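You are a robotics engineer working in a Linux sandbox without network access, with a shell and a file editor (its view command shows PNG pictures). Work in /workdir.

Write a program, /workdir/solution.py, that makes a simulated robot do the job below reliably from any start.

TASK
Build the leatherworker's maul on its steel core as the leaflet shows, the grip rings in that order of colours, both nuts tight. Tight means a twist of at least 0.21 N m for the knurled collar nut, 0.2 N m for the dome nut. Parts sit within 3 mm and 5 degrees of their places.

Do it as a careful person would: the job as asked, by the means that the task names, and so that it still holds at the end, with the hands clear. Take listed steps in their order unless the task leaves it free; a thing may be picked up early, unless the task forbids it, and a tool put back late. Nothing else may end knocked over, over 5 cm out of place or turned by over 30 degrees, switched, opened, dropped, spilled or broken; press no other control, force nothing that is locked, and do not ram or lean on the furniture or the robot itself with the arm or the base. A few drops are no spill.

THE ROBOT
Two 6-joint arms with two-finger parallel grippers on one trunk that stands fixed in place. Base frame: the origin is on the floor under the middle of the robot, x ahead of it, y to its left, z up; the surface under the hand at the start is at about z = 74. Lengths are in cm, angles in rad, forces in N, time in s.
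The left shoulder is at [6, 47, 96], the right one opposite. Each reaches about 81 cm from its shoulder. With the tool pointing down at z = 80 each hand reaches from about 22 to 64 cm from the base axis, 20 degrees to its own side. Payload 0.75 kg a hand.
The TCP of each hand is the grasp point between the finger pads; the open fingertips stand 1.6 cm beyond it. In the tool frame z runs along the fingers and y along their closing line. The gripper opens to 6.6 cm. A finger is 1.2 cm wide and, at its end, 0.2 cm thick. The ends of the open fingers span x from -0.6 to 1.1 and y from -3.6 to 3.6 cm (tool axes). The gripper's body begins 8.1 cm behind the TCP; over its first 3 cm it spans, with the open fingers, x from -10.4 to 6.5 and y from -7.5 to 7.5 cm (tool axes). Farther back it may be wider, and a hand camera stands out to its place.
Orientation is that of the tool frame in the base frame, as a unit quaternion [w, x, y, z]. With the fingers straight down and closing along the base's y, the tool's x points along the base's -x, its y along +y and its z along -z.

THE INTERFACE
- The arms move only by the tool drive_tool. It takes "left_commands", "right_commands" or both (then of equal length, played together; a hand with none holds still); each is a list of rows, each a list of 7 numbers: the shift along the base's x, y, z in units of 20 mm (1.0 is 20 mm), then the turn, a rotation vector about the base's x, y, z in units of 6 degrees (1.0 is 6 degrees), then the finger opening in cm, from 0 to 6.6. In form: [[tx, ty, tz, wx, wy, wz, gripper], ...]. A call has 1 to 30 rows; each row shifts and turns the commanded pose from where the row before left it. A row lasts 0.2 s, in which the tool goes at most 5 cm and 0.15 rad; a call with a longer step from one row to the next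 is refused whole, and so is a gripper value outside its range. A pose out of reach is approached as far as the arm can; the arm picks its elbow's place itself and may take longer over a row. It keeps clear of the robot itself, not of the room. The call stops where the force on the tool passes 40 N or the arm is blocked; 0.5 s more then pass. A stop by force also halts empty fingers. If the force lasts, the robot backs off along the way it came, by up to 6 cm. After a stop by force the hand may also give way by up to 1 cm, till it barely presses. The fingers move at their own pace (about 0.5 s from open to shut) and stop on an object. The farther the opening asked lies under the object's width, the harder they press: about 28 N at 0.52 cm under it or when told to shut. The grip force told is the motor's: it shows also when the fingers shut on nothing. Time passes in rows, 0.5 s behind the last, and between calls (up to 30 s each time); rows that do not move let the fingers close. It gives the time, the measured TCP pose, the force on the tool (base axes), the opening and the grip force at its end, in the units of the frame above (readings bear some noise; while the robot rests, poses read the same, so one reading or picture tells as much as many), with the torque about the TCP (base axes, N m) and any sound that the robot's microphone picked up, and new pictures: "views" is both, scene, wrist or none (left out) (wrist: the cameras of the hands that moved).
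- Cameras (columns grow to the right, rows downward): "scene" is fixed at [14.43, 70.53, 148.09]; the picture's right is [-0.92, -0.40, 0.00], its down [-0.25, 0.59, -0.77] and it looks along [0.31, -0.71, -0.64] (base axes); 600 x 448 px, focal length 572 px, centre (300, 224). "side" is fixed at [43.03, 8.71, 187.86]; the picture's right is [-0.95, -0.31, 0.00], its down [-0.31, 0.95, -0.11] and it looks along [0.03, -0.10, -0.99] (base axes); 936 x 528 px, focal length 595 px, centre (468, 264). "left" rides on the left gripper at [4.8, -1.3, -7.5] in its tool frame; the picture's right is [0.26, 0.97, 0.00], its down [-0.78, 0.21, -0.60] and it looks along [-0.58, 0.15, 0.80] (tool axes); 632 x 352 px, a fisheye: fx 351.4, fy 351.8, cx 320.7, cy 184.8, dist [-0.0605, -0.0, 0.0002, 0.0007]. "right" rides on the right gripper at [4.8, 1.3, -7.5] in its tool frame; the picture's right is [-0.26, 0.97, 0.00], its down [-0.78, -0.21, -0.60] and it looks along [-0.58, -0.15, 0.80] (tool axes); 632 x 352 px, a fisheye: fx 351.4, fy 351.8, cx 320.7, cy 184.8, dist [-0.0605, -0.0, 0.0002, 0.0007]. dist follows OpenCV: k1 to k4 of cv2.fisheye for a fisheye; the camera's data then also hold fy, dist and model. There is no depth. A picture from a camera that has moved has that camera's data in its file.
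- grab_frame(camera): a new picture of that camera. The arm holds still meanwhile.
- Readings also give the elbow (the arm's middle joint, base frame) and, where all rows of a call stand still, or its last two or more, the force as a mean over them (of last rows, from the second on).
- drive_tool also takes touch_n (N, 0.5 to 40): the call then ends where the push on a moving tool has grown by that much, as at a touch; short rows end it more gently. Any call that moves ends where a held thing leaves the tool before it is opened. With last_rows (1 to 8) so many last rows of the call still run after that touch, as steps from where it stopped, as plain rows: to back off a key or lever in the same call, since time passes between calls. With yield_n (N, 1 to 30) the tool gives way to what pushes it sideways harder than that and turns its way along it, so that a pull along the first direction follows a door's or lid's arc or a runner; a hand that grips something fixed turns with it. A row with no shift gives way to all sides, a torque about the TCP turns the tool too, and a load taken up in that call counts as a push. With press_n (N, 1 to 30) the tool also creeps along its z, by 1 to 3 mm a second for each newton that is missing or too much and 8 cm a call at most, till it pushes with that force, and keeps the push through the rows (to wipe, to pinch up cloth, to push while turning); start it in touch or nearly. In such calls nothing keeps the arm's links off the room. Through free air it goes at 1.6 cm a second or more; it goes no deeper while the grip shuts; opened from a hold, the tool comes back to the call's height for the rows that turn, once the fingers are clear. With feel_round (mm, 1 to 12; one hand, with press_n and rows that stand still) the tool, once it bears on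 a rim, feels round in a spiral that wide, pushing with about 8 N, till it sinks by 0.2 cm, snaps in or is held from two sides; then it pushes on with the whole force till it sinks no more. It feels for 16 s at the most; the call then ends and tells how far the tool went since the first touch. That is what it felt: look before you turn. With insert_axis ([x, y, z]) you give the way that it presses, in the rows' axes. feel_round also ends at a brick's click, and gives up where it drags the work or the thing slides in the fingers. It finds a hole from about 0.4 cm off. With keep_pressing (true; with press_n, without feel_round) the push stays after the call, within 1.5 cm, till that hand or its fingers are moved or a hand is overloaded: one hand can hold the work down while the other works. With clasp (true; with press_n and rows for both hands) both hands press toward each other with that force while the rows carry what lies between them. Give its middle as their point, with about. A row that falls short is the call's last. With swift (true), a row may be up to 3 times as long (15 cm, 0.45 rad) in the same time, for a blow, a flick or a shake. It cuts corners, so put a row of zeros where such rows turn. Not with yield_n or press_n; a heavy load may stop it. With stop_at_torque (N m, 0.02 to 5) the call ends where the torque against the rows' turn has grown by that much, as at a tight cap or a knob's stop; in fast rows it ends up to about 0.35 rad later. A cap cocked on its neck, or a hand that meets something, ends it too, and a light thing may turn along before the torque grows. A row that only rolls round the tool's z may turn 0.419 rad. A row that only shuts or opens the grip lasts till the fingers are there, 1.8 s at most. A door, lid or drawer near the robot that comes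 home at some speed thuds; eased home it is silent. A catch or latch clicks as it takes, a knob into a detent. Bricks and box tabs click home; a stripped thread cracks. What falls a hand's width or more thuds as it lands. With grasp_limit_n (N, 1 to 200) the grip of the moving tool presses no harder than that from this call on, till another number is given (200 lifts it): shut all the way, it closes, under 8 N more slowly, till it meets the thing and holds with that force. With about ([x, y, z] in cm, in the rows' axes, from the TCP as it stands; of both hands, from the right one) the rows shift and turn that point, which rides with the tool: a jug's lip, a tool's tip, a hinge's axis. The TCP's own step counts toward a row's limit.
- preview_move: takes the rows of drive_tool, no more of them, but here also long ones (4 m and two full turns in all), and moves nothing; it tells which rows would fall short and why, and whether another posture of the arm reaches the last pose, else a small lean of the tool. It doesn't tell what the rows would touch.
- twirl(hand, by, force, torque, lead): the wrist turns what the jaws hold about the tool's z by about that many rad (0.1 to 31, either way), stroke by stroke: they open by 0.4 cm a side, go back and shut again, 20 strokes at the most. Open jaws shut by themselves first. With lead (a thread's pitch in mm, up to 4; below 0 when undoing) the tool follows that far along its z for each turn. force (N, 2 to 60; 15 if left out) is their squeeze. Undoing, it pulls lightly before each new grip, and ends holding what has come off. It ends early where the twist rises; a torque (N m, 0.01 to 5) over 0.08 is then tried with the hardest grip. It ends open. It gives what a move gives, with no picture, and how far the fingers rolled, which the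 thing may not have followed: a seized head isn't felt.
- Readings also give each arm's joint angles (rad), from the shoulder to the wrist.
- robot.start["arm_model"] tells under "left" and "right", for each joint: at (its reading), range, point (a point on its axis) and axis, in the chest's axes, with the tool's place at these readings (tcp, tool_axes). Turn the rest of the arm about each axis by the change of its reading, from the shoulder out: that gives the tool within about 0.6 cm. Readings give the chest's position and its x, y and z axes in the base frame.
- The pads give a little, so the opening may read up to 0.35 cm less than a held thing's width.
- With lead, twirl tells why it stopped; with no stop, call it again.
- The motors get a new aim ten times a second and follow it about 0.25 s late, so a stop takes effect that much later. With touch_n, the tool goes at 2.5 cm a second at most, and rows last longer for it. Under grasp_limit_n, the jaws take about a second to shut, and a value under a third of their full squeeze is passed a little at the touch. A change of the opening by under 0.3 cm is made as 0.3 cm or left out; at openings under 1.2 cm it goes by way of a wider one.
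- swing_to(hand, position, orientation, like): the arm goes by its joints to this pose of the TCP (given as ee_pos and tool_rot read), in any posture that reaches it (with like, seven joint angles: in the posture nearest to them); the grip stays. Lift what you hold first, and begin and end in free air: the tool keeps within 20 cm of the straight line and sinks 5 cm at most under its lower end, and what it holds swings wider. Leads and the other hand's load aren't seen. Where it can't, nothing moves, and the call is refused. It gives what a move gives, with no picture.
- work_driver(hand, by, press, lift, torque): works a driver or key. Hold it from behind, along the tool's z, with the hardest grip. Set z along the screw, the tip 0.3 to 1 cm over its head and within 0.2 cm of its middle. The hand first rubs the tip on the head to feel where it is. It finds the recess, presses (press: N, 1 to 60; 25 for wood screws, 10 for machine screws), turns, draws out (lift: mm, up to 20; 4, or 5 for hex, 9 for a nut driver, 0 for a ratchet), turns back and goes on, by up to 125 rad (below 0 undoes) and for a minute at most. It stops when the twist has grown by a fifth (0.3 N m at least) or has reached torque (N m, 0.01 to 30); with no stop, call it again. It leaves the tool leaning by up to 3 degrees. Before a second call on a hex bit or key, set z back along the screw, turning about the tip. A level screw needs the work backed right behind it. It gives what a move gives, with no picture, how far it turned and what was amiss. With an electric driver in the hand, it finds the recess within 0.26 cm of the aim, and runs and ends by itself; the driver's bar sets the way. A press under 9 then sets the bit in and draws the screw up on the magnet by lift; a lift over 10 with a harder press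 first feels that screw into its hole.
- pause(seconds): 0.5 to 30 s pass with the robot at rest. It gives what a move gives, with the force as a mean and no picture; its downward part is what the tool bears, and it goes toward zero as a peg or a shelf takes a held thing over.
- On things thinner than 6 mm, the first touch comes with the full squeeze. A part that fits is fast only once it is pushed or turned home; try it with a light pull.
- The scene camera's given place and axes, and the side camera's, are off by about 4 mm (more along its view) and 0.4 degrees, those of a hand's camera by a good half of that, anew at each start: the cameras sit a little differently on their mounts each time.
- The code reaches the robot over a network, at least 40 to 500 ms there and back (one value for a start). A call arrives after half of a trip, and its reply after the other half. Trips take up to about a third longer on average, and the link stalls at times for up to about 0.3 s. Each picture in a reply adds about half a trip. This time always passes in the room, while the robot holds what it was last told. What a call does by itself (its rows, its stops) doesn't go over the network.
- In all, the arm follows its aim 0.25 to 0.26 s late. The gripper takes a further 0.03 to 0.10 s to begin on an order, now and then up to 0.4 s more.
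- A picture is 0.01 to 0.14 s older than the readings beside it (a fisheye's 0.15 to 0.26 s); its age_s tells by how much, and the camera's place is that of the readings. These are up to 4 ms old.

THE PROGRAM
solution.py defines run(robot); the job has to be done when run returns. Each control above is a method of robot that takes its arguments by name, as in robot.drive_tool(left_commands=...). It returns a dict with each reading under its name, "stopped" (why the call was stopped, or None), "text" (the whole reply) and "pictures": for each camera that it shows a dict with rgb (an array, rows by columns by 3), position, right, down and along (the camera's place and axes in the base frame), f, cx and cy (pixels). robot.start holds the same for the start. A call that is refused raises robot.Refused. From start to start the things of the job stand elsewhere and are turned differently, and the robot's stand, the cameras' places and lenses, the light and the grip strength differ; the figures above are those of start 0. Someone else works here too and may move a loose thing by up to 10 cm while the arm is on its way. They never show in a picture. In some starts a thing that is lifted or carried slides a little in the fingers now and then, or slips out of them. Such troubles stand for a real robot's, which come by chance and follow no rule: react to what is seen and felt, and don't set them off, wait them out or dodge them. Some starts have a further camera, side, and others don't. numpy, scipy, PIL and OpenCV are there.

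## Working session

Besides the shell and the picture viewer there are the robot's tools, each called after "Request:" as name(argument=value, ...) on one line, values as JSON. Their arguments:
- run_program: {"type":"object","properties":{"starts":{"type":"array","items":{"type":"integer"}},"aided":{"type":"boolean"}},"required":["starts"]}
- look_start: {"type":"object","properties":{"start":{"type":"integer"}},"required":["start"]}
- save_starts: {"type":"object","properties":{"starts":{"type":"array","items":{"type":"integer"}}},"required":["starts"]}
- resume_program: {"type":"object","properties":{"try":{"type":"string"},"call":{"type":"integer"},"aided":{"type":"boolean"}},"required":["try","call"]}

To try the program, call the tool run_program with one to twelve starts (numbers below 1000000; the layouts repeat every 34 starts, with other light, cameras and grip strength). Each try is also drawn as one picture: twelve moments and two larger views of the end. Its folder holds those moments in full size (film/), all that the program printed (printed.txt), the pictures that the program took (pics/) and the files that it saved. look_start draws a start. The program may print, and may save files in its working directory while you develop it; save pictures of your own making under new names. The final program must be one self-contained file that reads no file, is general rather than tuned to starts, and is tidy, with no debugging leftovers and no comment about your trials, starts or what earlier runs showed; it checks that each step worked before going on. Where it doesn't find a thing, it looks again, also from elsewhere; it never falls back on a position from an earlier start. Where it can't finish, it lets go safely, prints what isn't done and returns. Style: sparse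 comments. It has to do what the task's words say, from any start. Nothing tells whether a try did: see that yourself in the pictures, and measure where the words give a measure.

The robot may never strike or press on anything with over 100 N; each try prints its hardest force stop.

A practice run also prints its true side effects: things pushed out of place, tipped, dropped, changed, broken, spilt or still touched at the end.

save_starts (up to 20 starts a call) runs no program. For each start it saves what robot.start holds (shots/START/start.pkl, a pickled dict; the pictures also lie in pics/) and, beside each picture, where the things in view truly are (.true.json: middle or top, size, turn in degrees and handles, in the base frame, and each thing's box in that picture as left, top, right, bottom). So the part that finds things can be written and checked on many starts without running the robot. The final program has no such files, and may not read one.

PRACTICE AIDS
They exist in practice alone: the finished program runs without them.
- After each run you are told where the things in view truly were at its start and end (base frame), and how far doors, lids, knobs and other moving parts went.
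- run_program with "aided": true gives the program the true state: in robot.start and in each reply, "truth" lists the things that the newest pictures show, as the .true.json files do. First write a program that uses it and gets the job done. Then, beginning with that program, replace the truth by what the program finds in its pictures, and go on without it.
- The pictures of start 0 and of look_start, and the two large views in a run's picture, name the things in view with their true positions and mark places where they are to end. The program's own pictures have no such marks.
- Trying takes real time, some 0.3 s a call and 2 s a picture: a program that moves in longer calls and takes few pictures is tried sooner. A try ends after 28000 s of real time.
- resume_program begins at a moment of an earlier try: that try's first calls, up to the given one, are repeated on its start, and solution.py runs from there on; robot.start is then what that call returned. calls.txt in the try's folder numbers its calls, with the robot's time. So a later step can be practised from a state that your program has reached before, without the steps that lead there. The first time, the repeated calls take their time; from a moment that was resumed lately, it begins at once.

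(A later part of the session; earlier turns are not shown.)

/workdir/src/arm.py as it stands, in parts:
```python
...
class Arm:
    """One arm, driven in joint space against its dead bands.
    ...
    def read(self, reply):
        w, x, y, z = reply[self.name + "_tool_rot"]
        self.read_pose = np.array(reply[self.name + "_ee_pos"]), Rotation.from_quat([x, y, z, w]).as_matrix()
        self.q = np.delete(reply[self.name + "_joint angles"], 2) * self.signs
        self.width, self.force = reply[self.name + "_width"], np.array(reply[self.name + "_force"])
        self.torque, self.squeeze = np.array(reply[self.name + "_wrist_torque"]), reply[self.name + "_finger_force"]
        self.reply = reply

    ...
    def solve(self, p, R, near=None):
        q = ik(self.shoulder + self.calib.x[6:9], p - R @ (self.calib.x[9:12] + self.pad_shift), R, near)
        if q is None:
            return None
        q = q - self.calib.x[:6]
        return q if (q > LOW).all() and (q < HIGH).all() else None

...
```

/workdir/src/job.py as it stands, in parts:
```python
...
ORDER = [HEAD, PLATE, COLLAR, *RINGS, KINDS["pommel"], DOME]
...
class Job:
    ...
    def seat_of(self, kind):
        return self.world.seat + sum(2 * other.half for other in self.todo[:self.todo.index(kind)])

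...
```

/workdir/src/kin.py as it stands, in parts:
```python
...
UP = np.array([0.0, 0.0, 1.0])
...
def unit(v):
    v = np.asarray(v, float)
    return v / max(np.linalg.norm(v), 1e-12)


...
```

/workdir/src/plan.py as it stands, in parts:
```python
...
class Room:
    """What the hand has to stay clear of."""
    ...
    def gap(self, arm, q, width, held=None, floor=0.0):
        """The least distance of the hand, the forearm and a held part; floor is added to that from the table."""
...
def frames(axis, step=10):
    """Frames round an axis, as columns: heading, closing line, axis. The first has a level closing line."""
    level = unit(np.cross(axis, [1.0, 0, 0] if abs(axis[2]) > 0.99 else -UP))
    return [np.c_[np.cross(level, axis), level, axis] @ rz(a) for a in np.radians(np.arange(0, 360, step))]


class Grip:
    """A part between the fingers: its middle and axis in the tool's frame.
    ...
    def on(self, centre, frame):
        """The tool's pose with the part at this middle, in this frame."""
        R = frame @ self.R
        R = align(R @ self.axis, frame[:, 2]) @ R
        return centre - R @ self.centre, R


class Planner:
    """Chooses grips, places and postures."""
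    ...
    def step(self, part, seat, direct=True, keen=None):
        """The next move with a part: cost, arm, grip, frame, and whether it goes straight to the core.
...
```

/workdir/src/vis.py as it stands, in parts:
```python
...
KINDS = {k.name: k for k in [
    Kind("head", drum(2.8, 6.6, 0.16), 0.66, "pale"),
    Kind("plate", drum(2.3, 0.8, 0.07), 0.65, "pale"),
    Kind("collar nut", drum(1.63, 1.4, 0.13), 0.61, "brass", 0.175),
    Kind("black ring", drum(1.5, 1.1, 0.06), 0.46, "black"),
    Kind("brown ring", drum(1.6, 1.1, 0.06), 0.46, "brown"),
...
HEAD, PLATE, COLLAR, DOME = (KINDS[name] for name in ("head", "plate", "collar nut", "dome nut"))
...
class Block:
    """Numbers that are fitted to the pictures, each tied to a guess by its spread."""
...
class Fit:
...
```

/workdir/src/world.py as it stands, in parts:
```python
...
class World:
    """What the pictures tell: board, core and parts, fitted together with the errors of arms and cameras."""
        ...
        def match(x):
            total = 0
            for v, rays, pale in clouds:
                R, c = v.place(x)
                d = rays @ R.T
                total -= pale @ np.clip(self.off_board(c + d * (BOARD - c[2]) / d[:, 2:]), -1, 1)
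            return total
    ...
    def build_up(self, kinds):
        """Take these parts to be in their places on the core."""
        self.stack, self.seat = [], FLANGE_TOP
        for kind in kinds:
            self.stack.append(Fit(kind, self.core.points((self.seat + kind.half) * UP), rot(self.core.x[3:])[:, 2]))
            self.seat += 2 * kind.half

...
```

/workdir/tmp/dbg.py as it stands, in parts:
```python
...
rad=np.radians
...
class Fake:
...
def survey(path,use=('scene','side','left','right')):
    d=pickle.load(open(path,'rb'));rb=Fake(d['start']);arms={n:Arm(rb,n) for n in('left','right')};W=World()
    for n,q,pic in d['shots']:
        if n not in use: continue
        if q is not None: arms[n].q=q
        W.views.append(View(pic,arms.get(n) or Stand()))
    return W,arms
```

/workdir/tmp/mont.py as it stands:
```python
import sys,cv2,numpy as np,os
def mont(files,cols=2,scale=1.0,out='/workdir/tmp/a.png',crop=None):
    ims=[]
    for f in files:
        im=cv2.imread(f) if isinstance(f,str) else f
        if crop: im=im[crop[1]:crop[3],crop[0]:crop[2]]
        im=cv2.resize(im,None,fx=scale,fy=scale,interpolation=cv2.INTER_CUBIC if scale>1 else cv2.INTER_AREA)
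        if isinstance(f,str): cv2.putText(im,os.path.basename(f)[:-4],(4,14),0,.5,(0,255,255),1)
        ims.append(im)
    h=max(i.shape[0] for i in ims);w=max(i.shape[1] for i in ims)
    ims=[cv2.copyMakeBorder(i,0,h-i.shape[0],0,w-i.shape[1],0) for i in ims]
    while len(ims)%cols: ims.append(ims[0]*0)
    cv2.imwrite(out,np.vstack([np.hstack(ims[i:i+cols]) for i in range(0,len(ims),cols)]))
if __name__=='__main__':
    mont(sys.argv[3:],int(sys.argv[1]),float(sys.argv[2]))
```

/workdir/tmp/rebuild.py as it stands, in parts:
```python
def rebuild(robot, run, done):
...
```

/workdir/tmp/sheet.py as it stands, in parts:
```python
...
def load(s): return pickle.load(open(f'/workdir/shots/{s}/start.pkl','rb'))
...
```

```bash
cd /workdir && cat tmp/rebuild.py; cat tmp/t9.py; cat tmp/fake.py; ls runs/023_start94 | head -20; nproc; free -g
```

```text
def rebuild(robot, run, done):
    d = pickle.load(open(f'/workdir/runs/{run}/survey.pkl', 'rb'))
    pads = [l for l in open(f'/workdir/runs/{run}/log.txt') if l.startswith('core')][0]
    pads = [np.array(eval(x)) for x in re.findall(r'array\((\[.*?\])\)', pads)]
    now = robot.start
    class F: start = d['start']
    job = Job(F); job.robot = robot
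    arms = {a.name: a for a in job.arms}; W = job.world
    for n, q, pic in d['shots']:
        if q is not None: arms[n].q = q
        W.views.append(View(pic, arms.get(n) or job.stands[n]))
    for a, s in zip(job.arms, pads): a.pad_shift = s; a.robot = robot
    W.calibrate(job.arms); W.find_core(); W.find_leaflet()
    W.views = []
    for a in job.arms:
        a.read(now); a.aim = a.read_pose; a.q_aim = a.q.copy(); a.grip = float(np.clip(a.width, 0, 6.6))
    job.planner = Planner(W, job.arms); job.builder = job.planner.builder
    W.build_up(ORDER[:done]); job.todo = ORDER[done:]
    log('core', W.core.points(CORE_TOP * UP))
    return job

def true_now(job, *names):
    T = job.robot.grab_frame(camera='right').get('truth'); T = T.get('things', T) if isinstance(T, dict) else T
    return [(t['centre'], t.get('tilt'), t.get('yaw')) for n in names for t in T if n in t['name']]
exec(open('/workdir/tmp/dbg.py').read())
def log(*a): print(*a)
NAMES=['head','plate','collar nut']+[c+' ring' for c in'black brown beige red beige red beige brown black'.split()]+['pommel','dome nut']
def world(s):
    st=pickle.load(open(f'shots/{s}/start.pkl','rb'));arms=[Arm(Fake(st),n) for n in('left','right')]
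    T=things(s);W=World();c=[t['centre'] for t in T if 'core' in t['name']];c=c[0][:2] if c else {16:[51,-3.5],26:[56,-8.5]}[s]
    W.core=Block([*c,75.2,0,0,0],[1]*6);W.board=Block([c[0]+2,c[1],75.2,0,0,0],[1]*6);W.leaflet=c[0]+21.;n34=0
    for t in T:
        k=tkinds(t)
        if not k: continue
        if len(k)>1: k=[k[n34%2==0]];n34+=1
        P=np.array(t['centre']);a=rad(t['tilt']);out=unit([W.off_board(P+d)-W.off_board(P) for d in np.eye(3)*.01])
        if k[0]=='collar nut' and a>1.4: out=np.array([0,1.,0])
        if k[0]=='dome nut' and a>3: W.leaflet=P[0]+1.3
        W.parts.append(Fit(KINDS[k[0]],P,UP*np.cos(a)+out*np.sin(a)))
    return W,arms
if __name__=='__main__':
 for s in map(int,sys.argv[1:]):
    W,arms=world(s);pl=Planner(W,arms);seat=1.;t=time.time();o=[]
    for n in NAMES:
        c=[p for p in W.parts if p.kind.name==n]
        if not c: o.append('?'+n);seat+=2*KINDS[n].half;continue
        tag=n[:3]
        for k in range(4):
            cost,arm,grip,frame,direct,part=min([(*pl.step(p,seat),p) for p in W.parts if p.kind.name==n],key=first)
            if arm is None: tag+=' FAIL %s'%(part.centre);break
            if direct: tag+=':%.0f(%.1f)'%(np.degrees(grip.tilt),cost);break
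            put=pl.puts(arm,grip,seat,part)
            tag+='>%s%.0f(%.1f)'%(arm.name[0],np.degrees(grip.tilt),cost-EASY)+('<%.1f gap %.2f>'%(grip.centre[1],Room(W,part).gap(arm,arm.solve(*grip.on(part.centre,frame)),grip.width,floor=.75)) if cost>EASY+2.4 or abs(grip.centre[1])>.1 else '');W.parts.remove(part);part=put[0];W.parts.append(part)
        W.parts.remove(part)
        if part.kind.pitch:
            g,y,_=pl.sweep(part.kind,seat+1,seat);tag+='[%.0f:%.0f,%.0f]'%(np.degrees(g.tilt),*np.degrees(y[[0,-1]]))
        W.stack.append(Fit(part.kind,W.core.points((seat+part.kind.half)*UP),UP));seat+=2*part.kind.half;o.append(tag)
    print(s,'%.0fs'%(time.time()-t),' '.join(o),flush=True)
exec(open('/workdir/tmp/t9.py').read().split("if __name__")[0])
import traceback
V=os.environ.get('V')
def log(*a):
    if V or a[0]=='MISHAP': print(*a)
def show(*a): pass
def truth(*a): pass
def keep(*a): pass
def sounds(a): return []
MOST,HARD,LIMIT=.62,1,lambda h:200
class Bot:
    def __init__(s,start):
        s.start=start;s.r=dict(start);s.r['stopped']=None;s.calls=0;s.pics=0;s.r['text']='';s.turn=0
        s.A={n:Arm(s,n) for n in('left','right')}
        s.pose={n:fk(a.shoulder,a.q) for n,a in s.A.items()};s.q={n:a.q for n,a in s.A.items()}
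        for n in s.A: s.put(n)
    def put(s,n):
        p,R=s.pose[n];x,y,z,w=Rotation.from_matrix(R).as_quat()
        s.r[n+'_ee_pos']=p;s.r[n+'_tool_rot']=[w,x,y,z];s.r[n+'_joint angles']=np.insert(s.q[n]*s.A[n].signs,2,0)
    def drive_tool(s,left_commands=None,right_commands=None,**o):
        n='left' if left_commands else 'right';rows=np.array(left_commands or right_commands);assert len(rows)<=30
        s.calls+=1;s.r=dict(s.r);s.r['clock']+=.9
        for r in rows:
            p,R=s.pose[n];assert np.linalg.norm(r[:3])*2<=5 and np.linalg.norm(rad(r[3:6]*6))<=.15
            s.pose[n]=p+2*r[:3],rot(rad(r[3:6]*6))@R;q=ik(s.A[n].shoulder,*s.pose[n],s.q[n])
            if q is not None: s.q[n]=q
            s.r['clock']+=max(.2,np.linalg.norm(r[:3])*2/2.5*('touch_n' in o))
        s.r[n+'_finger_force']=25.;s.r[n+'_width']=rows[-1,6] if rows[-1,6] else 2*s.job.cur.radius-.1
        s.put(n);return s.r
    class Refused(Exception): pass
    def swing_to(s,hand,position,orientation,like):
        n=hand;s.r=dict(s.r);s.r['clock']+=1.5;s.calls+=1
        s.q[n]=np.delete(like,2)*s.A[n].signs;s.pose[n]=fk(s.A[n].shoulder,s.q[n]);s.put(n);return s.r
def lead(self,q,heading): return q
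Arm.lead=lead;Arm.learn=lambda s,m:None
_send=Arm.send
def send(s,c,*a,**k):
    r=_send(s,c,*a,**k)
    if V and len(c) and abs(s.q-c[-1]).max()>.01: print("  !!",s.q,c[-1])
    return r
Arm.send=send
class Vw:
    def __init__(s,arm):
        p,R=arm.pose();s.cam=Fake(0);s.cam.c=p+R@[4.8,0,-7.5]
def fit_part(views,kind,c,a,*x,**k): return Fit(kind,c,a,[.6],[1])
def slide(v,k,c,a,r): return c
World.refind=lambda s,part,v:Fit(part.kind,part.centre,part.axis,[.6],[1])
World.identify=lambda s,*a:[]
World.sight_core=lambda *a:1
World.adjust=lambda *a:0
World.take_stock=lambda *a:0
def picture(s,name,mount):
    s.robot.pics+=1
    return Vw(mount) if name in('left','right') else None
Job.picture=picture
_foot=Job.foot_of
def foot_of(s,kind,foot,view):
    return foot,.5
Job.foot_of=foot_of
_turn=Job.turn
def turn(s,nut,path):
    _turn(s,nut,path);return .3 if nut.foot<nut.seat+.02 else .15
Job.turn=turn
_pick=Job.pick
def pick(s,arm,part,*a):
    s.cur=part.kind;_pick(s,arm,part,*a)
Job.pick=pick
if __name__=='__main__':
 for s in map(int,sys.argv[1:]):
    W,_=world(s);rb=Bot(pickle.load(open(f'shots/{s}/start.pkl','rb')));job=rb.job=Job(rb);job.world=W;t=time.time()
    for a in job.arms:
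        p,R=a.pose();job.go(a,a.solve(np.r_[p[:2],104],R));job.park(a)
    job.planner=Planner(W,job.arms);job.builder=job.planner.builder
    try: job.build()
    except Trouble as e: print(s,'TROUBLE',e,traceback.format_exc(limit=-3) if V else '')
    print(s,'left',len(job.todo),'calls',rb.calls,'pics',rb.pics,'clock %.0f cpu %.0f'%(rb.r['clock'],time.time()-t),flush=True)
calls.txt
d001_tip.jpg
d002_tip.jpg
d003_tip.jpg
d004_tip.jpg
d005_ident.jpg
d006_ident.jpg
d007_held.jpg
d008_held.jpg
d009_held.jpg
d010_held.jpg
d011_held.jpg
d012_seat.jpg
d013_pick.jpg
d014_held.jpg
d015_held.jpg
d016_held.jpg
d017_held.jpg
d018_held.jpg
d019_seat.jpg
2
               total        used        free      shared  buff/cache   available
Mem:               3           0           3           0           0           3
Swap:              0           0           0
```

```bash
cd /workdir && cat tmp/dbg.py; cat > tmp/t11.py <<'EOF'
exec(open('/workdir/tmp/dbg.py').read())
exec(open('/workdir/tmp/rebuild.py').read())
import re
def log(*a): pass
run_=sys.argv[1]
class R: start=pickle.load(open(f'/workdir/runs/{run_}/survey.pkl','rb'))['start']
job=rebuild(R,run_,0);W=job.world
for l in open(f'runs/{run_}/log.txt'):
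    if l.startswith('core ['): break
    m=re.match(r'  stock True (.*?) \[(.*?)\] \[(.*?)\]',l)
    if m: W.parts.append(Fit(KINDS[m[1]],np.array(m[2].split(),float),unit(np.array(m[3].split(),float))))
pickle.dump(([(p.kind.name,p.centre,p.axis) for p in W.parts],W.core.x,W.board.x,W.leaflet,[(a.calib.x,a.pad_shift) for a in job.arms]),open(f'tmp/w_{run_}.pkl','wb'))
world=W
for part in [part for part in world.parts if np.linalg.norm(part.centre - world.core.x[:3]) < 16]:
    loose, count = world.parts, len(ORDER) - 1 - ORDER[::-1].index(part.kind)
    world.parts = [other for other in loose if other.kind in ORDER[count:]]
    world.build_up(ORDER[:count])
    later = job.planner.step(part, world.seat)
    world.parts = loose
    world.build_up([])
    now=job.planner.step(part, job.seat_of(part.kind), False)
    print(part.kind.name,part.centre,'later',later[0],later[1] and later[1].name,later[2] and np.degrees(later[2].tilt),later[4],'now',now[0],now[1] and now[1].name,now[2] and np.degrees(now[2].tilt))
EOF
time python3 tmp/t11.py 023_start94
```

```text
import sys,pickle,json,glob,os,time
sys.path.insert(0,'/workdir/tmp')
for f in ('kin','vis','arm','world','find','plan','job'):
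    if os.path.exists(f'/workdir/src/{f}.py'): exec(compile(open(f'/workdir/src/{f}.py').read(),f'/workdir/src/{f}.py','exec'))
from mont import mont
from tab import things
rad=np.radians
np.set_printoptions(precision=2,suppress=True,linewidth=190)
def loadpic(f):
    p=json.load(open(f[:-4]+'.json'));p={k:(np.array(v) if isinstance(v,list) else v) for k,v in p.items()};p['rgb']=cv2.imread(f)[:,:,::-1].copy();return p
def dots(im,uv,col=(0,255,0),s=1,r=8):
    for u in np.reshape(uv,(-1,2)):
        if abs(u).max()<3000: cv2.circle(im,tuple(((u+.5)*s*16-8).astype(int).tolist()),r,col,-1,cv2.LINE_AA,4)
def draw(im,cam,kind,c,a,col=(0,255,0),s=1):
    P,n,b=outline(cam,kind,np.array(c,float),a); dots(im,cam.project(P),col,s,max(8,int(5*s)))
def tkinds(t):
    n=t['name']
    if 'ring' in n: return {3.0:['black ring'],3.2:['brown ring'],3.4:['red ring','beige ring']}.get(t['size'][0],[])
    return {'maul head':['head'],'head plate':['plate'],'brass pommel':['pommel'],'knurled collar nut':['collar nut'],'dome nut':['dome nut']}.get(n,[])
class Fake:
    def __init__(s,start): s.start=start
def survey(path,use=('scene','side','left','right')):
    d=pickle.load(open(path,'rb'));rb=Fake(d['start']);arms={n:Arm(rb,n) for n in('left','right')};W=World()
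    for n,q,pic in d['shots']:
        if n not in use: continue
        if q is not None: arms[n].q=q
        W.views.append(View(pic,arms.get(n) or Stand()))
    return W,arms
brown ring [ 63.74 -13.4   75.75] later 1.3912245002077726 right 45.0 True now 3.6720579989706414 right 40.0
pommel [ 57.78 -24.    75.65] later 0.5904072730985723 right 29.999999999999996 True now 3.323519435349402 right 14.999999999999998
dome nut [64.47 -3.12 76.25] later inf None None True now inf None None
collar nut [ 54.55 -16.63  75.9 ] later 1.9649032319818556 right 40.0 True now 3.3228583384661308 right 14.999999999999998
plate [ 47.42 -10.28  75.61] later 2.0869390695683947 right 45.0 True now 3.344034021334198 right 14.999999999999998
real	0m9.775s
user	0m9.599s
sys	0m0.211s
```

```bash
cd /workdir && python3 tmp/t9.py 26 && cat > tmp/t12.py <<'EOF'
exec(open('/workdir/tmp/dbg.py').read())
def log(*a): pass
parts,core,board,leaf,cal=pickle.load(open('tmp/w_023_start94.pkl','rb'))
st=pickle.load(open('runs/023_start94/survey.pkl','rb'))['start']
arms=[Arm(Fake(st),n) for n in('left','right')]
for a,(c,p) in zip(arms,cal): a.calib.x=c;a.pad_shift=p;print(a.shoulder,c,p)
W=World();W.core=Block(core,[1]*6);W.board=Block(board,[1]*6);W.leaflet=leaf
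W.parts=[Fit(KINDS[k],c,a) for k,c,a in parts]
part=[p for p in W.parts if p.kind is DOME][0]
pl=Planner(W,arms);room=Room(W,part)
for arm in arms:
  for tilt in range(35,80,5):
    res=[]
    for depth in (0,-0.3,-0.6,0.5,1.0):
     for aside in (-1,0,1):
      g=Grip(DOME,rad(tilt),depth,aside)
      for f in frames(UP,2):
        p,R=g.on(part.centre,f);q=arm.solve(p,R)
        if q is None: continue
        over=arm.solve(p+3.5*UP,R,q)
        res.append((round(room.gap(arm,q,g.width,floor=.75),2),over is not None and round(room.gap(arm,over,g.width,floor=.75),2),depth,aside,round(np.degrees(np.arctan2(f[1,0],f[0,0]))),round(q[2],2)))
    res.sort(reverse=True)
    print(arm.name,tilt,[tuple(float(v) for v in r) for r in res[:2]], [tuple(float(v) for v in r) for r in res if r[2]==0][:1])
EOF
python3 tmp/t12.py
```

```text
26 8s hea:60(2.0) pla:45(2.1) col:40(2.0)[70:60,-60] bla:30(1.5) bro:40(1.1) bei:30(0.9) red:35(1.7) bei>l15(0.7):30(0.6) red>l15(0.4):30(0.6) bei>l15(2.4)<0.0 gap 0.65>:30(0.6) bro>l15(0.4):30(0.9) bla>l30(0.5):30(0.9) pom:30(0.6) dom FAIL [64.5 -3.6 76.2][80:68,-68]
[ 6. 47. 96.] [ 0.01  0.01 -0.   -0.02  0.02  0.04  0.13 -0.09  0.12 -0.16  0.02  0.17 -0.    0.    0.  ] [ 0.24 -0.01 -0.31]
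[  6. -47.  96.] [-0.02  0.   -0.01  0.06 -0.02 -0.02 -0.65 -0.16 -0.14 -0.26  0.11  0.02 -0.    0.01  0.  ] [ 0.12 -0.14 -0.09]
left 35 [] []
left 40 [] []
left 45 [] []
left 50 [] []
left 55 [] []
left 60 [] []
left 65 [] []
left 70 [] []
left 75 [] []
right 35 [] []
right 40 [] []
right 45 [(-0.26, -0.25, -0.6, -1.0, 40.0, 0.69), (-0.6, -0.59, -0.6, -1.0, 38.0, 0.7)] []
right 50 [(-0.37, -0.25, 0.0, -1.0, 40.0, 0.77), (-0.42, -0.23, 0.0, -1.0, 42.0, 0.75)] [(-0.37, -0.25, 0.0, -1.0, 40.0, 0.77)]
right 55 [(-0.33, -0.34, 0.5, -1.0, 40.0, 0.83), (-0.36, -0.37, 0.5, -1.0, 42.0, 0.81)] [(-0.58, -0.59, 0.0, 1.0, 24.0, 0.79)]
right 60 [(-0.48, -0.46, 1.0, 0.0, 48.0, 0.84), (-0.5, -0.41, 1.0, 0.0, 46.0, 0.85)] [(-0.94, -0.95, 0.0, -1.0, 34.0, 0.98)]
right 65 [(-0.85, -0.75, 1.0, 0.0, 44.0, 0.92), (-0.91, -0.91, 0.5, -1.0, 36.0, 0.98)] [(-1.16, -1.17, 0.0, 1.0, 28.0, 0.97)]
right 70 [(-1.33, -0.74, 1.0, -1.0, 36.0, 0.98), (-1.33, -0.77, 1.0, -1.0, 38.0, 0.97)] [(-1.46, -1.47, 0.0, 1.0, 30.0, 1.02)]
right 75 [(-2.16, -1.13, -0.6, 1.0, 56.0, 1.05), (-2.16, -1.26, -0.6, 1.0, 54.0, 1.07)] [(-2.16, -1.62, 0.0, 1.0, 30.0, 1.04)]
```

```bash
cd /workdir && python3 -c "
import pickle
st=pickle.load(open('runs/023_start94/survey.pkl','rb'))['start']
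print(st['arm_model']['right'])
" 2>&1 | cut -c1-1500; ls runs/023_start94/film runs/023_start94/*.png | head -30
```

```text
{'at': [0.90094, 0.26424, 0.0, 1.27426, -0.00087, 1.61583, 0.89902], 'range': [[-3.05433, 3.05433], [-1.81514, 1.22173], [0.0, 0.0], [0.03491, 3.10669], [-3.05433, 3.05433], [-1.8326, 2.19911], [-3.05433, 3.05433]], 'point': [[6.0, -47.0, -4.8], [6.0, -47.0, 0.0], [6.0, -47.0, 0.0], [14.43, -36.35, 27.4], [26.85, -20.68, 28.05], [33.05, -12.85, 28.37], [32.98, -12.96, 17.9]], 'axis': [[0.0, 0.0, 1.0], [-0.7839, 0.6209, 0.0], [0.0, 0.0, 0.0], [-0.7839, 0.6209, 0.0], [0.6206, 0.7835, 0.0323], [-0.7839, 0.6209, -0.0009], [-0.0072, -0.0105, -0.9999]], 'slides': [False, False, False, False, False, False, False], 'tcp': [32.91, -13.06, 8.4], 'tool_axes': [[-1.0, -0.001, 0.0064], [-0.001, 0.9999, -0.0105], [-0.0064, -0.0105, -0.9999]]}
runs/023_start94/film.png

runs/023_start94/film:
00_0s.png
01_52s.png
02_133s.png
03_273s.png
04_426s.png
05_633s.png
06_780s.png
07_963s.png
08_1167s.png
09_1562s.png
10_1794s.png
11_2156s.png
```

View /workdir/runs/023_start94/film.png

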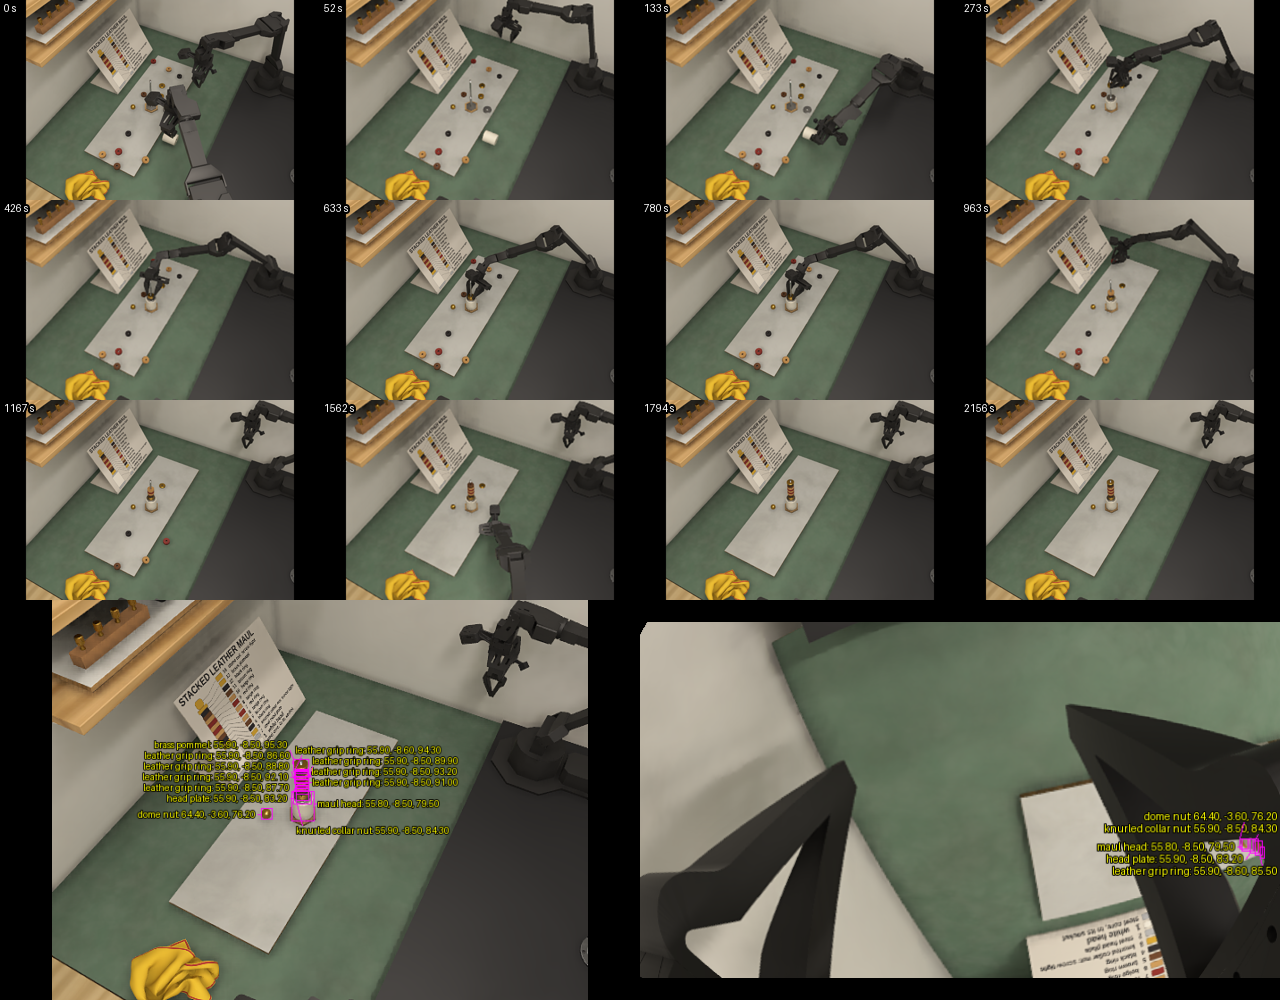

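```bash
cd /workdir && cat tmp/nuts.py; python3 tmp/nuts.py 'runs/023_*' | cut -c1-260 | head -120
```

```text
import sys,re,glob,numpy as np
def arr(s): return np.array([float(x) for x in s.split()])
for f in sorted(sum([glob.glob(a+'/log.txt') for a in sys.argv[1:]],[])):
    L=open(f).read().split('\nsweep')[1:]
    for i,seg in enumerate(L):
        seg=seg.split('\nfetch')[0];o=[];sl=[];last=None;w=[];emp='';tl=0;slip=0;n=0
        for l in seg.split('\n'):
            if 'resists' in l: o.append('R%d:%s'%(l.count(',')+1 if ',' in l else len(l[l.index('['):l.index(']')].split()),l[:l.index(']')].split()[-1].strip('[')))
            if l.startswith('    run') and o: o.append('run')
            if l.startswith('    slow'):
                m=re.match(r'\s+slow \[(.*?)\] (\S+) \[(.*?)\] (\S+) (\d+) (.*)',l);sl.append(arr(m[1]).mean());w.append(float(m[2]));slip=float(m[4]);n=int(m[5])
                if m[6]!='[]': o.append(m[6])
            if l.startswith('    true'):
                T=eval(l[9:]);nut=[t for t in T if t[0] in('collar','dome')];core=[t for t in T if t[0]=='maul']
                if nut:
                    y=nut[0][3]-(core[0][3] if core else -92);tl=max(tl,nut[0][2] or 0)
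                    o.append('%d:%s'%(len(sl),'0' if last is None else '%+.0f'%(((last-y)+180)%360-180)));last=y
            if l.startswith('    empty'): emp=l[10:]
        print(f.split('/')[1][4:],'CD'[i] if i<2 else i,seg.split()[0],'slip',slip,'n',n+1,'/',len(sl),'rise %.2f(min %.2f)'%(np.median(sl),min(sl)),'wmin',min(w),'tilt',tl,emp,'|',' '.join(o))
start68 C 75.0 slip 0.22 n 17 / 17 rise 0.17(min 0.14) wmin 3.1 tilt 7 [-0.01  0.   -0.05 -0.05 -0.02] idle 0.13 | R1:0.22 1:0 2:+1 3:+0 4:+1 7:+2 10:+1 13:+2 16:+1
start68 D 80.0 slip 0.17 n 15 / 21 rise 0.11(min -0.01) wmin 2.46 tilt 1 [ 0.   -0.02 -0.02 -0.01 -0.01] idle 0.13 | R4:0.07 1:0 2:+23 R3:0.07 3:+87 4:+22 run run run run R1:0.12 5:+179 6:+4 7:+3 R1:0.14 8:+4 9:+3 10:+2 13:+6 16:+4 19:+4
start72 C 75.0 slip 0.26 n 10 / 10 rise 0.18(min 0.15) wmin 3.07 tilt 0 [-0.05 -0.06 -0.03 -0.1  -0.03] idle 0.14 | R1:0.21 1:0 2:+1 3:+1 4:+1 7:+1 10:+2
start72 D 80.0 slip 0.21 n 10 / 11 rise 0.10(min 0.05) wmin 2.46 tilt 0 [-0.06 -0.03 -0.06 -0.04 -0.03] idle 0.13 | R6:0.16 1:0 2:+5 3:+4 4:+3 5:+3 8:+8 11:+5
start75 C 75.0 slip 0.28 n 7 / 7 rise 0.31(min 0.22) wmin 3.08 tilt 0 [-0.03 -0.04 -0.02 -0.05 -0.04] idle 0.14 | R3:0.24 1:0 2:+1 3:+1 4:+1 7:+3
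start75 D 80.0 slip 0.23 n 9 / 10 rise 0.20(min 0.06) wmin 2.47 tilt 0 [-0.06 -0.03 -0.04 -0.02 -0.02] idle 0.14 | R7:0.11 1:0 2:+7 3:+5 4:+5 5:+4 8:+10
start77 C 75.0 slip 0.21 n 18 / 18 rise 0.24(min 0.16) wmin 3.08 tilt 4 [-0.06 -0.07 -0.05 -0.04  0.02] idle 0.14 | R1:0.21 1:0 2:+1 3:+1 4:+1 7:+2 10:+2 13:+1 16:+4
start77 D 80.0 slip 0.17 n 15 / 15 rise 0.14(min 0.06) wmin 2.48 tilt 2 [ 0.02 -0.04 -0.02 -0.01  0.  ] idle 0.12 | R8:0.09 1:0 2:+6 3:+6 4:+4 7:+12 10:+7 13:+6
start80 C 80.0 slip 0.28 n 8 / 8 rise 0.22(min 0.16) wmin 3.08 tilt 0 [ 0.   -0.09 -0.01 -0.05 -0.04] idle 0.13 | R4:0.28 1:0 2:+1 3:+1 4:+1 7:+2
start80 D 80.0 slip 0.23 n 9 / 9 rise 0.16(min 0.12) wmin 2.45 tilt 1 [ 0.01  0.01 -0.02  0.01  0.01] idle 0.12 | R1:0.2 1:0 2:+4 3:+4 4:+4 7:+13
start84 C 40.0 slip 0.28 n 7 / 7 rise 0.25(min 0.13) wmin 3.0 tilt 0 [-0.03 -0.02 -0.01 -0.03 -0.05] idle 0.1 | R3:0.12 1:0 2:+1 3:+1 4:+1 7:+1
start84 D 80.0 slip 0.23 n 9 / 10 rise 0.14(min 0.05) wmin 2.49 tilt 1 [-0.07  0.01 -0.02 -0.01  0.02] idle 0.11 | R4:0.11 1:0 2:+6 3:+6 4:+5 5:+4 8:+8
start89 C 75.0 slip 0.22 n 16 / 16 rise 0.15(min 0.11) wmin 3.07 tilt 2 [ 0.   -0.05  0.    0.   -0.03] idle 0.12 | R4:0.21 1:0 2:+0 3:+1 4:+0 7:+2 10:+1 13:+1 16:+1
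start89 D 80.0 slip 0.18 n 14 / 14 rise 0.13(min 0.06) wmin 2.48 tilt 1 [-0.01  0.   -0.02 -0.05 -0.02] idle 0.13 | R2:0.14 1:0 2:+4 3:+5 4:+3 7:+8 10:+4 13:+3
start90 C 75.0 slip 0.28 n 8 / 8 rise 0.23(min 0.19) wmin 3.1 tilt 0 [-0.04  0.02 -0.05 -0.13 -0.06] idle 0.14 | R1:0.18 1:0 2:+1 3:+1 4:+1 7:+1
start90 D 80.0 slip 0.23 n 9 / 10 rise 0.14(min 0.06) wmin 2.47 tilt 0 [-0.01 -0.02 -0.02 -0.05 -0.01] idle 0.13 | R5:0.13 1:0 2:+6 3:+4 4:+3 5:+13 8:+4
start91 C 40.0 slip 0.28 n 7 / 7 rise 0.19(min 0.14) wmin 3.07 tilt 1 [-0.06  0.02  0.   -0.02 -0.04] idle 0.11 | R7:0.27 1:0 2:+1 3:+1 4:+0 7:+2
start91 D 80.0 slip 0.23 n 9 / 9 rise 0.13(min 0.08) wmin 2.49 tilt 0 [-0.05 -0.04 -0.03 -0.01 -0.02] idle 0.15 | R1:0.11 1:0 2:+5 3:+5 4:+13 7:+13
start94 C 40.0 slip 0.28 n 8 / 8 rise 0.27(min 0.20) wmin 2.96 tilt 3 [-0.02 -0.03  0.01 -0.03  0.  ] idle 0.1 | R7:0.2 1:0 2:+1 3:+2 4:+0 7:+3
start95 C 70.0 slip 0.23 n 14 / 14 rise 0.18(min 0.15) wmin 3.09 tilt 1 [-0.03 -0.03 -0.02 -0.03 -0.06] idle 0.13 | R1:0.27 1:0 2:+1 3:+1 4:+0 7:+2 10:+1 13:+2
start95 D 80.0 slip 0.19 n 13 / 14 rise 0.11(min 0.05) wmin 2.48 tilt 1 [ 0.01  0.04  0.02 -0.01  0.04] idle 0.13 | R4:0.1 1:0 2:+6 3:+7 4:+5 5:+3 8:+6 11:+4 14:+3
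start97 C 70.0 slip 0.28 n 8 / 8 rise 0.30(min 0.23) wmin 3.09 tilt 1 [-0.06 -0.05 -0.09 -0.05 -0.06] idle 0.16 | R1:0.26 1:0 2:+1 3:+1 4:+0 7:+3
start97 D 80.0 slip 0.23 n 9 / 9 rise 0.21(min 0.13) wmin 2.47 tilt 1 [-0.02  0.   -0.01 -0.01 -0.04] idle 0.12 | R4:0.17 1:0 2:+7 3:+6 4:+6 7:+12
```

```bash
cd /workdir && grep -v '^   \[' runs/023_start68/log.txt | awk '/^sweep/{c++} c==1' | grep -v '^      T' | sed -n '1,125p' | cut -c1-230
```

```text
sweep 75.0 [ 60. -60.]
  swing [ 0.65  0.48  1.3  -0.83 -0.13  0.8 ] [ 0.65  0.48  1.31 -0.81 -0.14  0.78] None
 foot collar nut 9.46 [ 0.01 -0.06 -0.01] 0.4 [1.]
  grasp 9.46 0.0 [-0.    0.04  0.04] 329.5
    run [0.13 0.06 0.05 0.12 0.13 0.14] 3.1 [-5.3 -8.2  1.9]
 foot collar nut 9.4 [-0.02 -0.06 -0.02] 0.4 [1.]
  grasp 9.39 0.0 [ 0.01 -0.01 -0.01] 343.8
    run [-0.01  0.05  0.01  0.    0.03  0.  ] 3.09 [-5.1 -7.   1.7]
 foot collar nut 9.33 [-0.01 -0.04  0.02] 0.43 [1.]
  grasp 9.34 0.0 [-0.02 -0.02 -0.  ] 358.1
    run [ 0.02  0.01  0.02  0.   -0.02 -0.06] 3.12 [-4.2 -8.4  2.2]
 foot collar nut 9.28 [-0.04 -0.08 -0.01] 0.42 [1.]
  grasp 9.28 0.0 [-0.01 -0.03 -0.02] 372.5
    run [ 0.03  0.    0.07 -0.01 -0.01  0.01] 3.1 [-4.4 -7.   0.8]
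 foot collar nut 9.22 [-0.03 -0.04 -0.  ] 0.4 [1.]
  grasp 9.22 0.0 [ 0.02 -0.07  0.02] 387.1
    run [ 0.01  0.02  0.01  0.01 -0.01 -0.05] 3.09 [-4.9 -8.   2.2]
 foot collar nut 9.16 [-0.03 -0.07 -0.03] 0.41 [1.]
  grasp 9.15 0.0 [-0.01  0.03 -0.03] 404.7
    run [-0.03  0.02  0.    0.    0.03  0.  ] 3.1 [-4.9 -7.8  1.6]
 foot collar nut 9.09 [-0.02 -0.09 -0.01] 0.42 [1.]
  grasp 9.09 0.0 [ 0.01 -0.01 -0.06] 421.6
    run [-0.03 -0.02 -0.04  0.03  0.01 -0.03] 3.1 [-4.8 -9.4  1.7]
 foot collar nut 9.03 [-0.   -0.06  0.  ] 0.38 [1.]
  grasp 9.03 0.0 [ 0.05 -0.04  0.09] 436.0
    run [0.   0.03 0.01 0.03 0.02 0.01] 3.09 [-3.7 -6.4  1.7]
 foot collar nut 8.97 [-0.01 -0.08  0.01] 0.4 [1.]
  grasp 8.98 0.0 [ 0.05 -0.05  0.09] 450.5
    run [-0.02  0.    0.02 -0.04  0.01  0.02] 3.1 [-4.6 -7.   2.3]
 foot collar nut 8.92 [-0.01 -0.07 -0.07] 0.38 [1.]
  grasp 8.9 0.0 [-0.04 -0.07 -0.08] 466.3
    run [ 0.   -0.01  0.    0.02  0.    0.02] 3.1 [-4.2 -7.8  0.5]
 foot collar nut 8.84 [-0.01 -0.09  0.04] 0.39 [1.]
  grasp 8.85 0.0 [-0.01 -0.08 -0.06] 482.3
    run [ 0.01 -0.08 -0.01  0.02  0.04  0.03] 3.09 [-3.  -6.  -0.5]
 foot collar nut 8.79 [-0.   -0.06  0.02] 0.4 [1.]
  grasp 8.8 0.0 [ 0.03 -0.05  0.09] 498.5
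    run [ 0.01 -0.01  0.    0.04  0.04  0.03] 3.1 [-2.8 -7.3  2. ]
 foot collar nut 8.74 [-0.03 -0.05  0.02] 0.4 [1.]
  grasp 8.75 0.0 [-0.05  0.05 -0.08] 515.8
    run [ 0.    0.03 -0.01  0.01 -0.02  0.02] 3.12 [-3.2 -6.5  0.2]
 foot collar nut 8.69 [ 0.   -0.07 -0.03] 0.37 [1.]
  grasp 8.68 0.0 [0.03 0.03 0.01] 534.1
    run [-0.03  0.    0.03  0.03  0.01  0.07] 3.09 [-3.5 -6.3  1.2]
 foot collar nut 8.62 [-0.  -0.1  0. ] 0.39 [1.]
  grasp 8.62 0.0 [ 0.04  0.   -0.  ] 549.6
    run [-0.01  0.   -0.02  0.01 -0.03  0.  ] 3.09 [-3.9 -6.6  0.9]
 foot collar nut 8.56 [-0.02 -0.07 -0.02] 0.36 [1.]
  grasp 8.56 0.0 [-0.02 -0.03 -0.06] 566.0
    run [ 0.01  0.01 -0.01  0.04  0.03  0.02] 3.12 [-3.2 -6.   2.2]
 foot collar nut 8.5 [ 0.01 -0.08 -0.03] 0.39 [1.]
  grasp 8.49 0.0 [0.03 0.05 0.07] 580.2
    run [-0.02  0.02 -0.01  0.    0.    0.03] 3.1 [-4.1 -7.6  1.5]
 foot collar nut 8.43 [-0.02 -0.08 -0.01] 0.39 [1.]
  grasp 8.43 0.0 [0.03 0.05 0.08] 597.7
    run [ 0.01 -0.04  0.02  0.    0.    0.02] 3.09 [-3.6 -7.3  2. ]
 foot collar nut 8.37 [ 0.   -0.08 -0.02] 0.36 [1.]
  grasp 8.36 0.0 [-0.04 -0.04 -0.06] 613.1
    resists [0.22] 3.1
  grasp 8.35 0.0 [0.03 0.01 0.07] 619.1
    slow [0.15 0.17 0.11] 3.1 [ 4.   2.8 -4.1] 0.22 0 []
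    true [('collar', [51.0, -3.5, 84.3], 0, 35.0), ('maul', [51.0, -3.5, 86.0], 0, -92.0), ('head', [51.0, -3.4, 83.2], 0, 43.0)]
  grasp 8.4 0.0 [0.07 0.06 0.27] 637.8
    slow [0.21 0.14 0.08] 3.1 [ 5.1  3.3 -4.2] 0.22 1 []
    true [('collar', [51.0, -3.5, 84.3], 0, 34.0), ('maul', [51.0, -3.5, 86.0], 0, -92.0), ('head', [51.0, -3.4, 83.2], 0, 42.0)]
  grasp 8.4 0.0 [ 0.04 -0.05  0.05] 654.7
    slow [0.3  0.22 0.12] 3.1 [5.6 1.5 0.3] 0.22 2 []
    true [('collar', [51.0, -3.5, 84.3], 0, 34.0), ('maul', [51.0, -3.5, 86.0], 0, -92.0), ('head', [51.0, -3.4, 83.2], 0, 42.0)]
    empty [-0.01  0.   -0.05 -0.05 -0.02] idle 0.13
  grasp 8.4 0.0 [ 0.05 -0.04  0.02] 690.6
    slow [0.2  0.21 0.13] 3.1 [ 4.3  1.5 -0.6] 0.22 3 []
    true [('collar', [51.1, -3.5, 84.3], 0, 33.0), ('maul', [51.1, -3.5, 86.0], 0, -92.0), ('head', [51.1, -3.5, 83.2], 0, 41.0)]
  grasp 8.4 0.0 [-0.02 -0.07 -0.01] 707.9
    slow [0.23 0.17 0.11] 3.12 [ 5.8  2.7 -1.3] 0.22 4 []
  grasp 8.4 0.0 [-0.05  0.01 -0.08] 724.7
    slow [0.21 0.2  0.06] 3.1 [ 4.8  2.7 -1.1] 0.22 5 []
  grasp 8.4 0.0 [-0.04 -0.09  0.04] 741.9
    slow [0.22 0.2  0.12] 3.12 [ 4.9  2.9 -0.6] 0.22 6 []
    true [('collar', [51.1, -3.6, 84.3], 1, 31.0), ('maul', [51.1, -3.7, 86.1], 1, -92.0), ('head', [51.1, -3.6, 83.2], 1, 40.0)]
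  grasp 8.4 0.0 [ 0.01  0.01 -0.05] 758.7
    slow [0.25 0.24 0.11] 3.12 [ 5.   2.4 -0.5] 0.22 7 []
  grasp 8.4 0.0 [-0.   -0.01 -0.03] 776.1
    slow [0.17 0.26 0.14] 3.12 [ 5.6  2.5 -0.6] 0.22 8 []
  grasp 8.4 0.0 [-0.2   0.02  0.18] 794.8
    slow [0.13 0.17 0.13] 3.12 [ 5.6  3.5 -0.6] 0.22 9 []
    true [('collar', [51.1, -4.0, 84.4], 3, 30.0), ('maul', [51.1, -4.1, 86.2], 3, -92.0), ('head', [51.1, -3.9, 83.3], 3, 39.0)]
  grasp 8.4 0.0 [ 0.05 -0.01  0.  ] 811.6
    slow [0.12 0.25 0.11] 3.12 [ 4.8  2.8 -4.3] 0.22 10 []
  grasp 8.4 0.0 [-0.01 -0.05 -0.03] 828.9
    slow [0.09 0.25 0.15] 3.12 [ 4.4  2.3 -5.4] 0.22 11 []
  grasp 8.4 0.0 [-0.04 -0.02  0.05] 845.7
    slow [0.07 0.29 0.17] 3.12 [ 4.9  3.8 -4.9] 0.22 12 []
    true [('collar', [51.2, -4.3, 84.5], 5, 29.0), ('maul', [51.2, -4.5, 86.2], 5, -91.0), ('head', [51.2, -4.2, 83.4], 5, 39.0)]
  grasp 8.4 0.0 [ 0.01 -0.02 -0.1 ] 862.5
    slow [0.11 0.33 0.13] 3.12 [ 5.2  2.2 -5.4] 0.22 13 []
  grasp 8.4 0.0 [-0.05 -0.07 -0.05] 880.2
    slow [0.03 0.28 0.18] 3.12 [ 6.2  3.3 -6. ] 0.22 14 []
  grasp 8.4 0.0 [ 0.74 -1.39  0.22] 899.7
  grasp 8.4 0.0 [-0.04 -0.07  0.05] 901.7
    slow [0.06 0.27 0.14] 3.12 [ 5.5  1.9 -5.5] 0.22 15 []
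    true [('collar', [51.1, -4.5, 84.6], 7, 28.0), ('maul', [51.2, -4.7, 86.3], 7, -91.0), ('head', [51.1, -4.3, 83.5], 7, 38.0)]
  grasp 8.4 0.0 [ 0.   -0.02  0.03] 918.5
  misfit 2.83
  grasp 8.4 -0.1 [ 0.05 -0.02 -0.01] 923.4
    slow [0.1  0.33 0.19] 3.12 [ 5.1  3.  -6.1] 0.22 16 []
 foot collar nut 8.4 [-0.01 -0.03 -0.03] 0.55 [1.]
fetch black ring [43.38  1.07 75.75] [0. 0. 1.] right True 0.95 938.4
  swing [ 0.76  0.37  1.94 -0.24  0.13  0.15] [ 0.76  0.36  1.95 -0.27  0.13  0.18] None
locate black ring right [ 0.1  -0.01  0.  ] 0.72 [1.]
 at None [ 0.02 -0.    0.05] [0.4 2.7 0.7] 30.0 [-0.07  0.   -1.56] [0.89 0.83 1.36 0.01 0.42 0.06]
 width 2.85 [ 0.03 -0.03  0.02] 25.4
 held [ 0.08 -0.03 -0.16] [ 0.16 -0.34 -0.09] 0.8 [0.83] 2.85 9 0
 held [0.01 0.03 0.02] [-0.07 -0.41  0.04] 0.76 [0.82] 2.85 9 0
 held [ 0.01 -0.03 -0.02] [-0.36  0.64  0.2 ] 0.74 [0.83] 2.85 9 0
 tip [1.   0.73] [50.99 -3.26 96.8 ] [-0.08 -0.04  0.  ]
 over False (0, 0) -10.0 [ 0.79  0.65  0.9  -0.06  1.1   0.22]
  sink [-0.1   0.11  0.56] [ 3.18  0.26 -0.2 ]
  sink [0.02 0.09 0.35] [2.4  0.18 2.3 ]
  sink [-0.05  0.08 -0.02] [-3.76  0.58 -0.9 ]
  sink [ 0.    0.09 -0.1 ] [-1.41 -0.02  0.7 ]
  sink [ 0.04  0.04 -0.18] [-5.23 -0.36  0.9 ]
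  sink [ 0.07  0.03 -0.2 ] [-0.42 -0.43  2.3 ]
  sink [ 0.05  0.03 -0.71] [-2.33 -0.11  0.1 ]
 held [ 0.   -0.01 -0.08] [ 0.05 -0.08 -0.03] 0.75 [0.83] 2.85 9 0
 in [ 0.03  0.05 -0.79] [-1.6 -1.7  0.1]
```

```bash
cd /workdir && ls runs/023_start68 | grep -v '^d[0-9]'; grep -n "" runs/023_start68/calls.txt | awk -F'[ :]' 'NR<4' | cut -c1-400; grep -E " (89[0-9]|90[0-9]|91[0-9]|92[0-9]|93[0-9])(\.[0-9]+)? ?s" runs/023_start68/calls.txt | cut -c1-300 | head -50
```

```text
calls.txt
film
film.png
log.txt
pics
printed.txt
shown.pkl
solution.py
survey.pkl
1:1 1.0 s drive_tool
2:2 4.4 s drive_tool
3:3 5.3 s drive_tool
546 893.1 s drive_tool
547 894.0 s drive_tool
548 895.6 s drive_tool
549 896.8 s drive_tool
550 897.7 s drive_tool
551 898.8 s drive_tool
552 899.7 s drive_tool
553 900.8 s drive_tool
554 901.7 s drive_tool
555 902.7 s drive_tool
556 906.4 s drive_tool
557 910.2 s drive_tool
558 914.0 s drive_tool
559 914.0 s grab_frame
560 915.0 s drive_tool
561 916.6 s drive_tool
562 917.5 s drive_tool
563 918.5 s drive_tool
564 919.5 s drive_tool
565 920.5 s drive_tool
566 921.5 s drive_tool
567 922.4 s drive_tool
568 923.4 s drive_tool
569 924.4 s drive_tool
570 928.1 s drive_tool
571 931.9 s drive_tool
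572 935.6 s drive_tool
573 936.6 s drive_tool
574 938.4 s drive_tool
575 938.4 s grab_frame
```

```bash
cd /workdir && ls runs/023_start68/pics | grep scene | head -40; grep -n grab runs/023_start68/calls.txt | awk '$2>600 && $2<950' | head -20
```

```text
000_scene.json
000_scene.png
006_scene.json
006_scene.png
1230_scene.json
1230_scene.png
1241_scene.json
1241_scene.png
1257_scene.json
1257_scene.png
1265_scene.json
1265_scene.png
1327_scene.json
1327_scene.png
1336_scene.json
1336_scene.png
1345_scene.json
1345_scene.png
1364_scene.json
1364_scene.png
1372_scene.json
1372_scene.png
1388_scene.json
1388_scene.png
1417_scene.json
1417_scene.png
1453_scene.json
1453_scene.png
1478_scene.json
1478_scene.png
460_scene.json
460_scene.png
471_scene.json
471_scene.png
480_scene.json
480_scene.png
498_scene.json
498_scene.png
524_scene.json
524_scene.png
404:404 612.0 s grab_frame
415:415 631.4 s grab_frame
426:426 650.1 s grab_frame
435:435 667.0 s grab_frame
452:452 703.4 s grab_frame
477:477 754.2 s grab_frame
504:504 807.1 s grab_frame
529:529 858.0 s grab_frame
559:559 914.0 s grab_frame
575:575 938.4 s grab_frame
579:579 945.7 s grab_frame
```

```bash
cd /workdir && python3 -c "
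import cv2,numpy as np,glob
fs=sorted(glob.glob('runs/023_start68/pics/*_scene.png'),key=lambda f:int(f.split('/')[-1].split('_')[0]))
fs=[f for f in fs if 400<int(f.split('/')[-1].split('_')[0])<700];print(fs)
ims=[cv2.resize(cv2.imread(f)[130:290,220:380],None,fx=4,fy=4,interpolation=cv2.INTER_CUBIC) for f in (fs[2],fs[-1])]
cv2.imwrite('tmp/a.png',np.hstack(ims))"
```

```text
['runs/023_start68/pics/460_scene.png', 'runs/023_start68/pics/471_scene.png', 'runs/023_start68/pics/480_scene.png', 'runs/023_start68/pics/498_scene.png', 'runs/023_start68/pics/524_scene.png', 'runs/023_start68/pics/552_scene.png', 'runs/023_start68/pics/578_scene.png', 'runs/023_start68/pics/609_scene.png']
```

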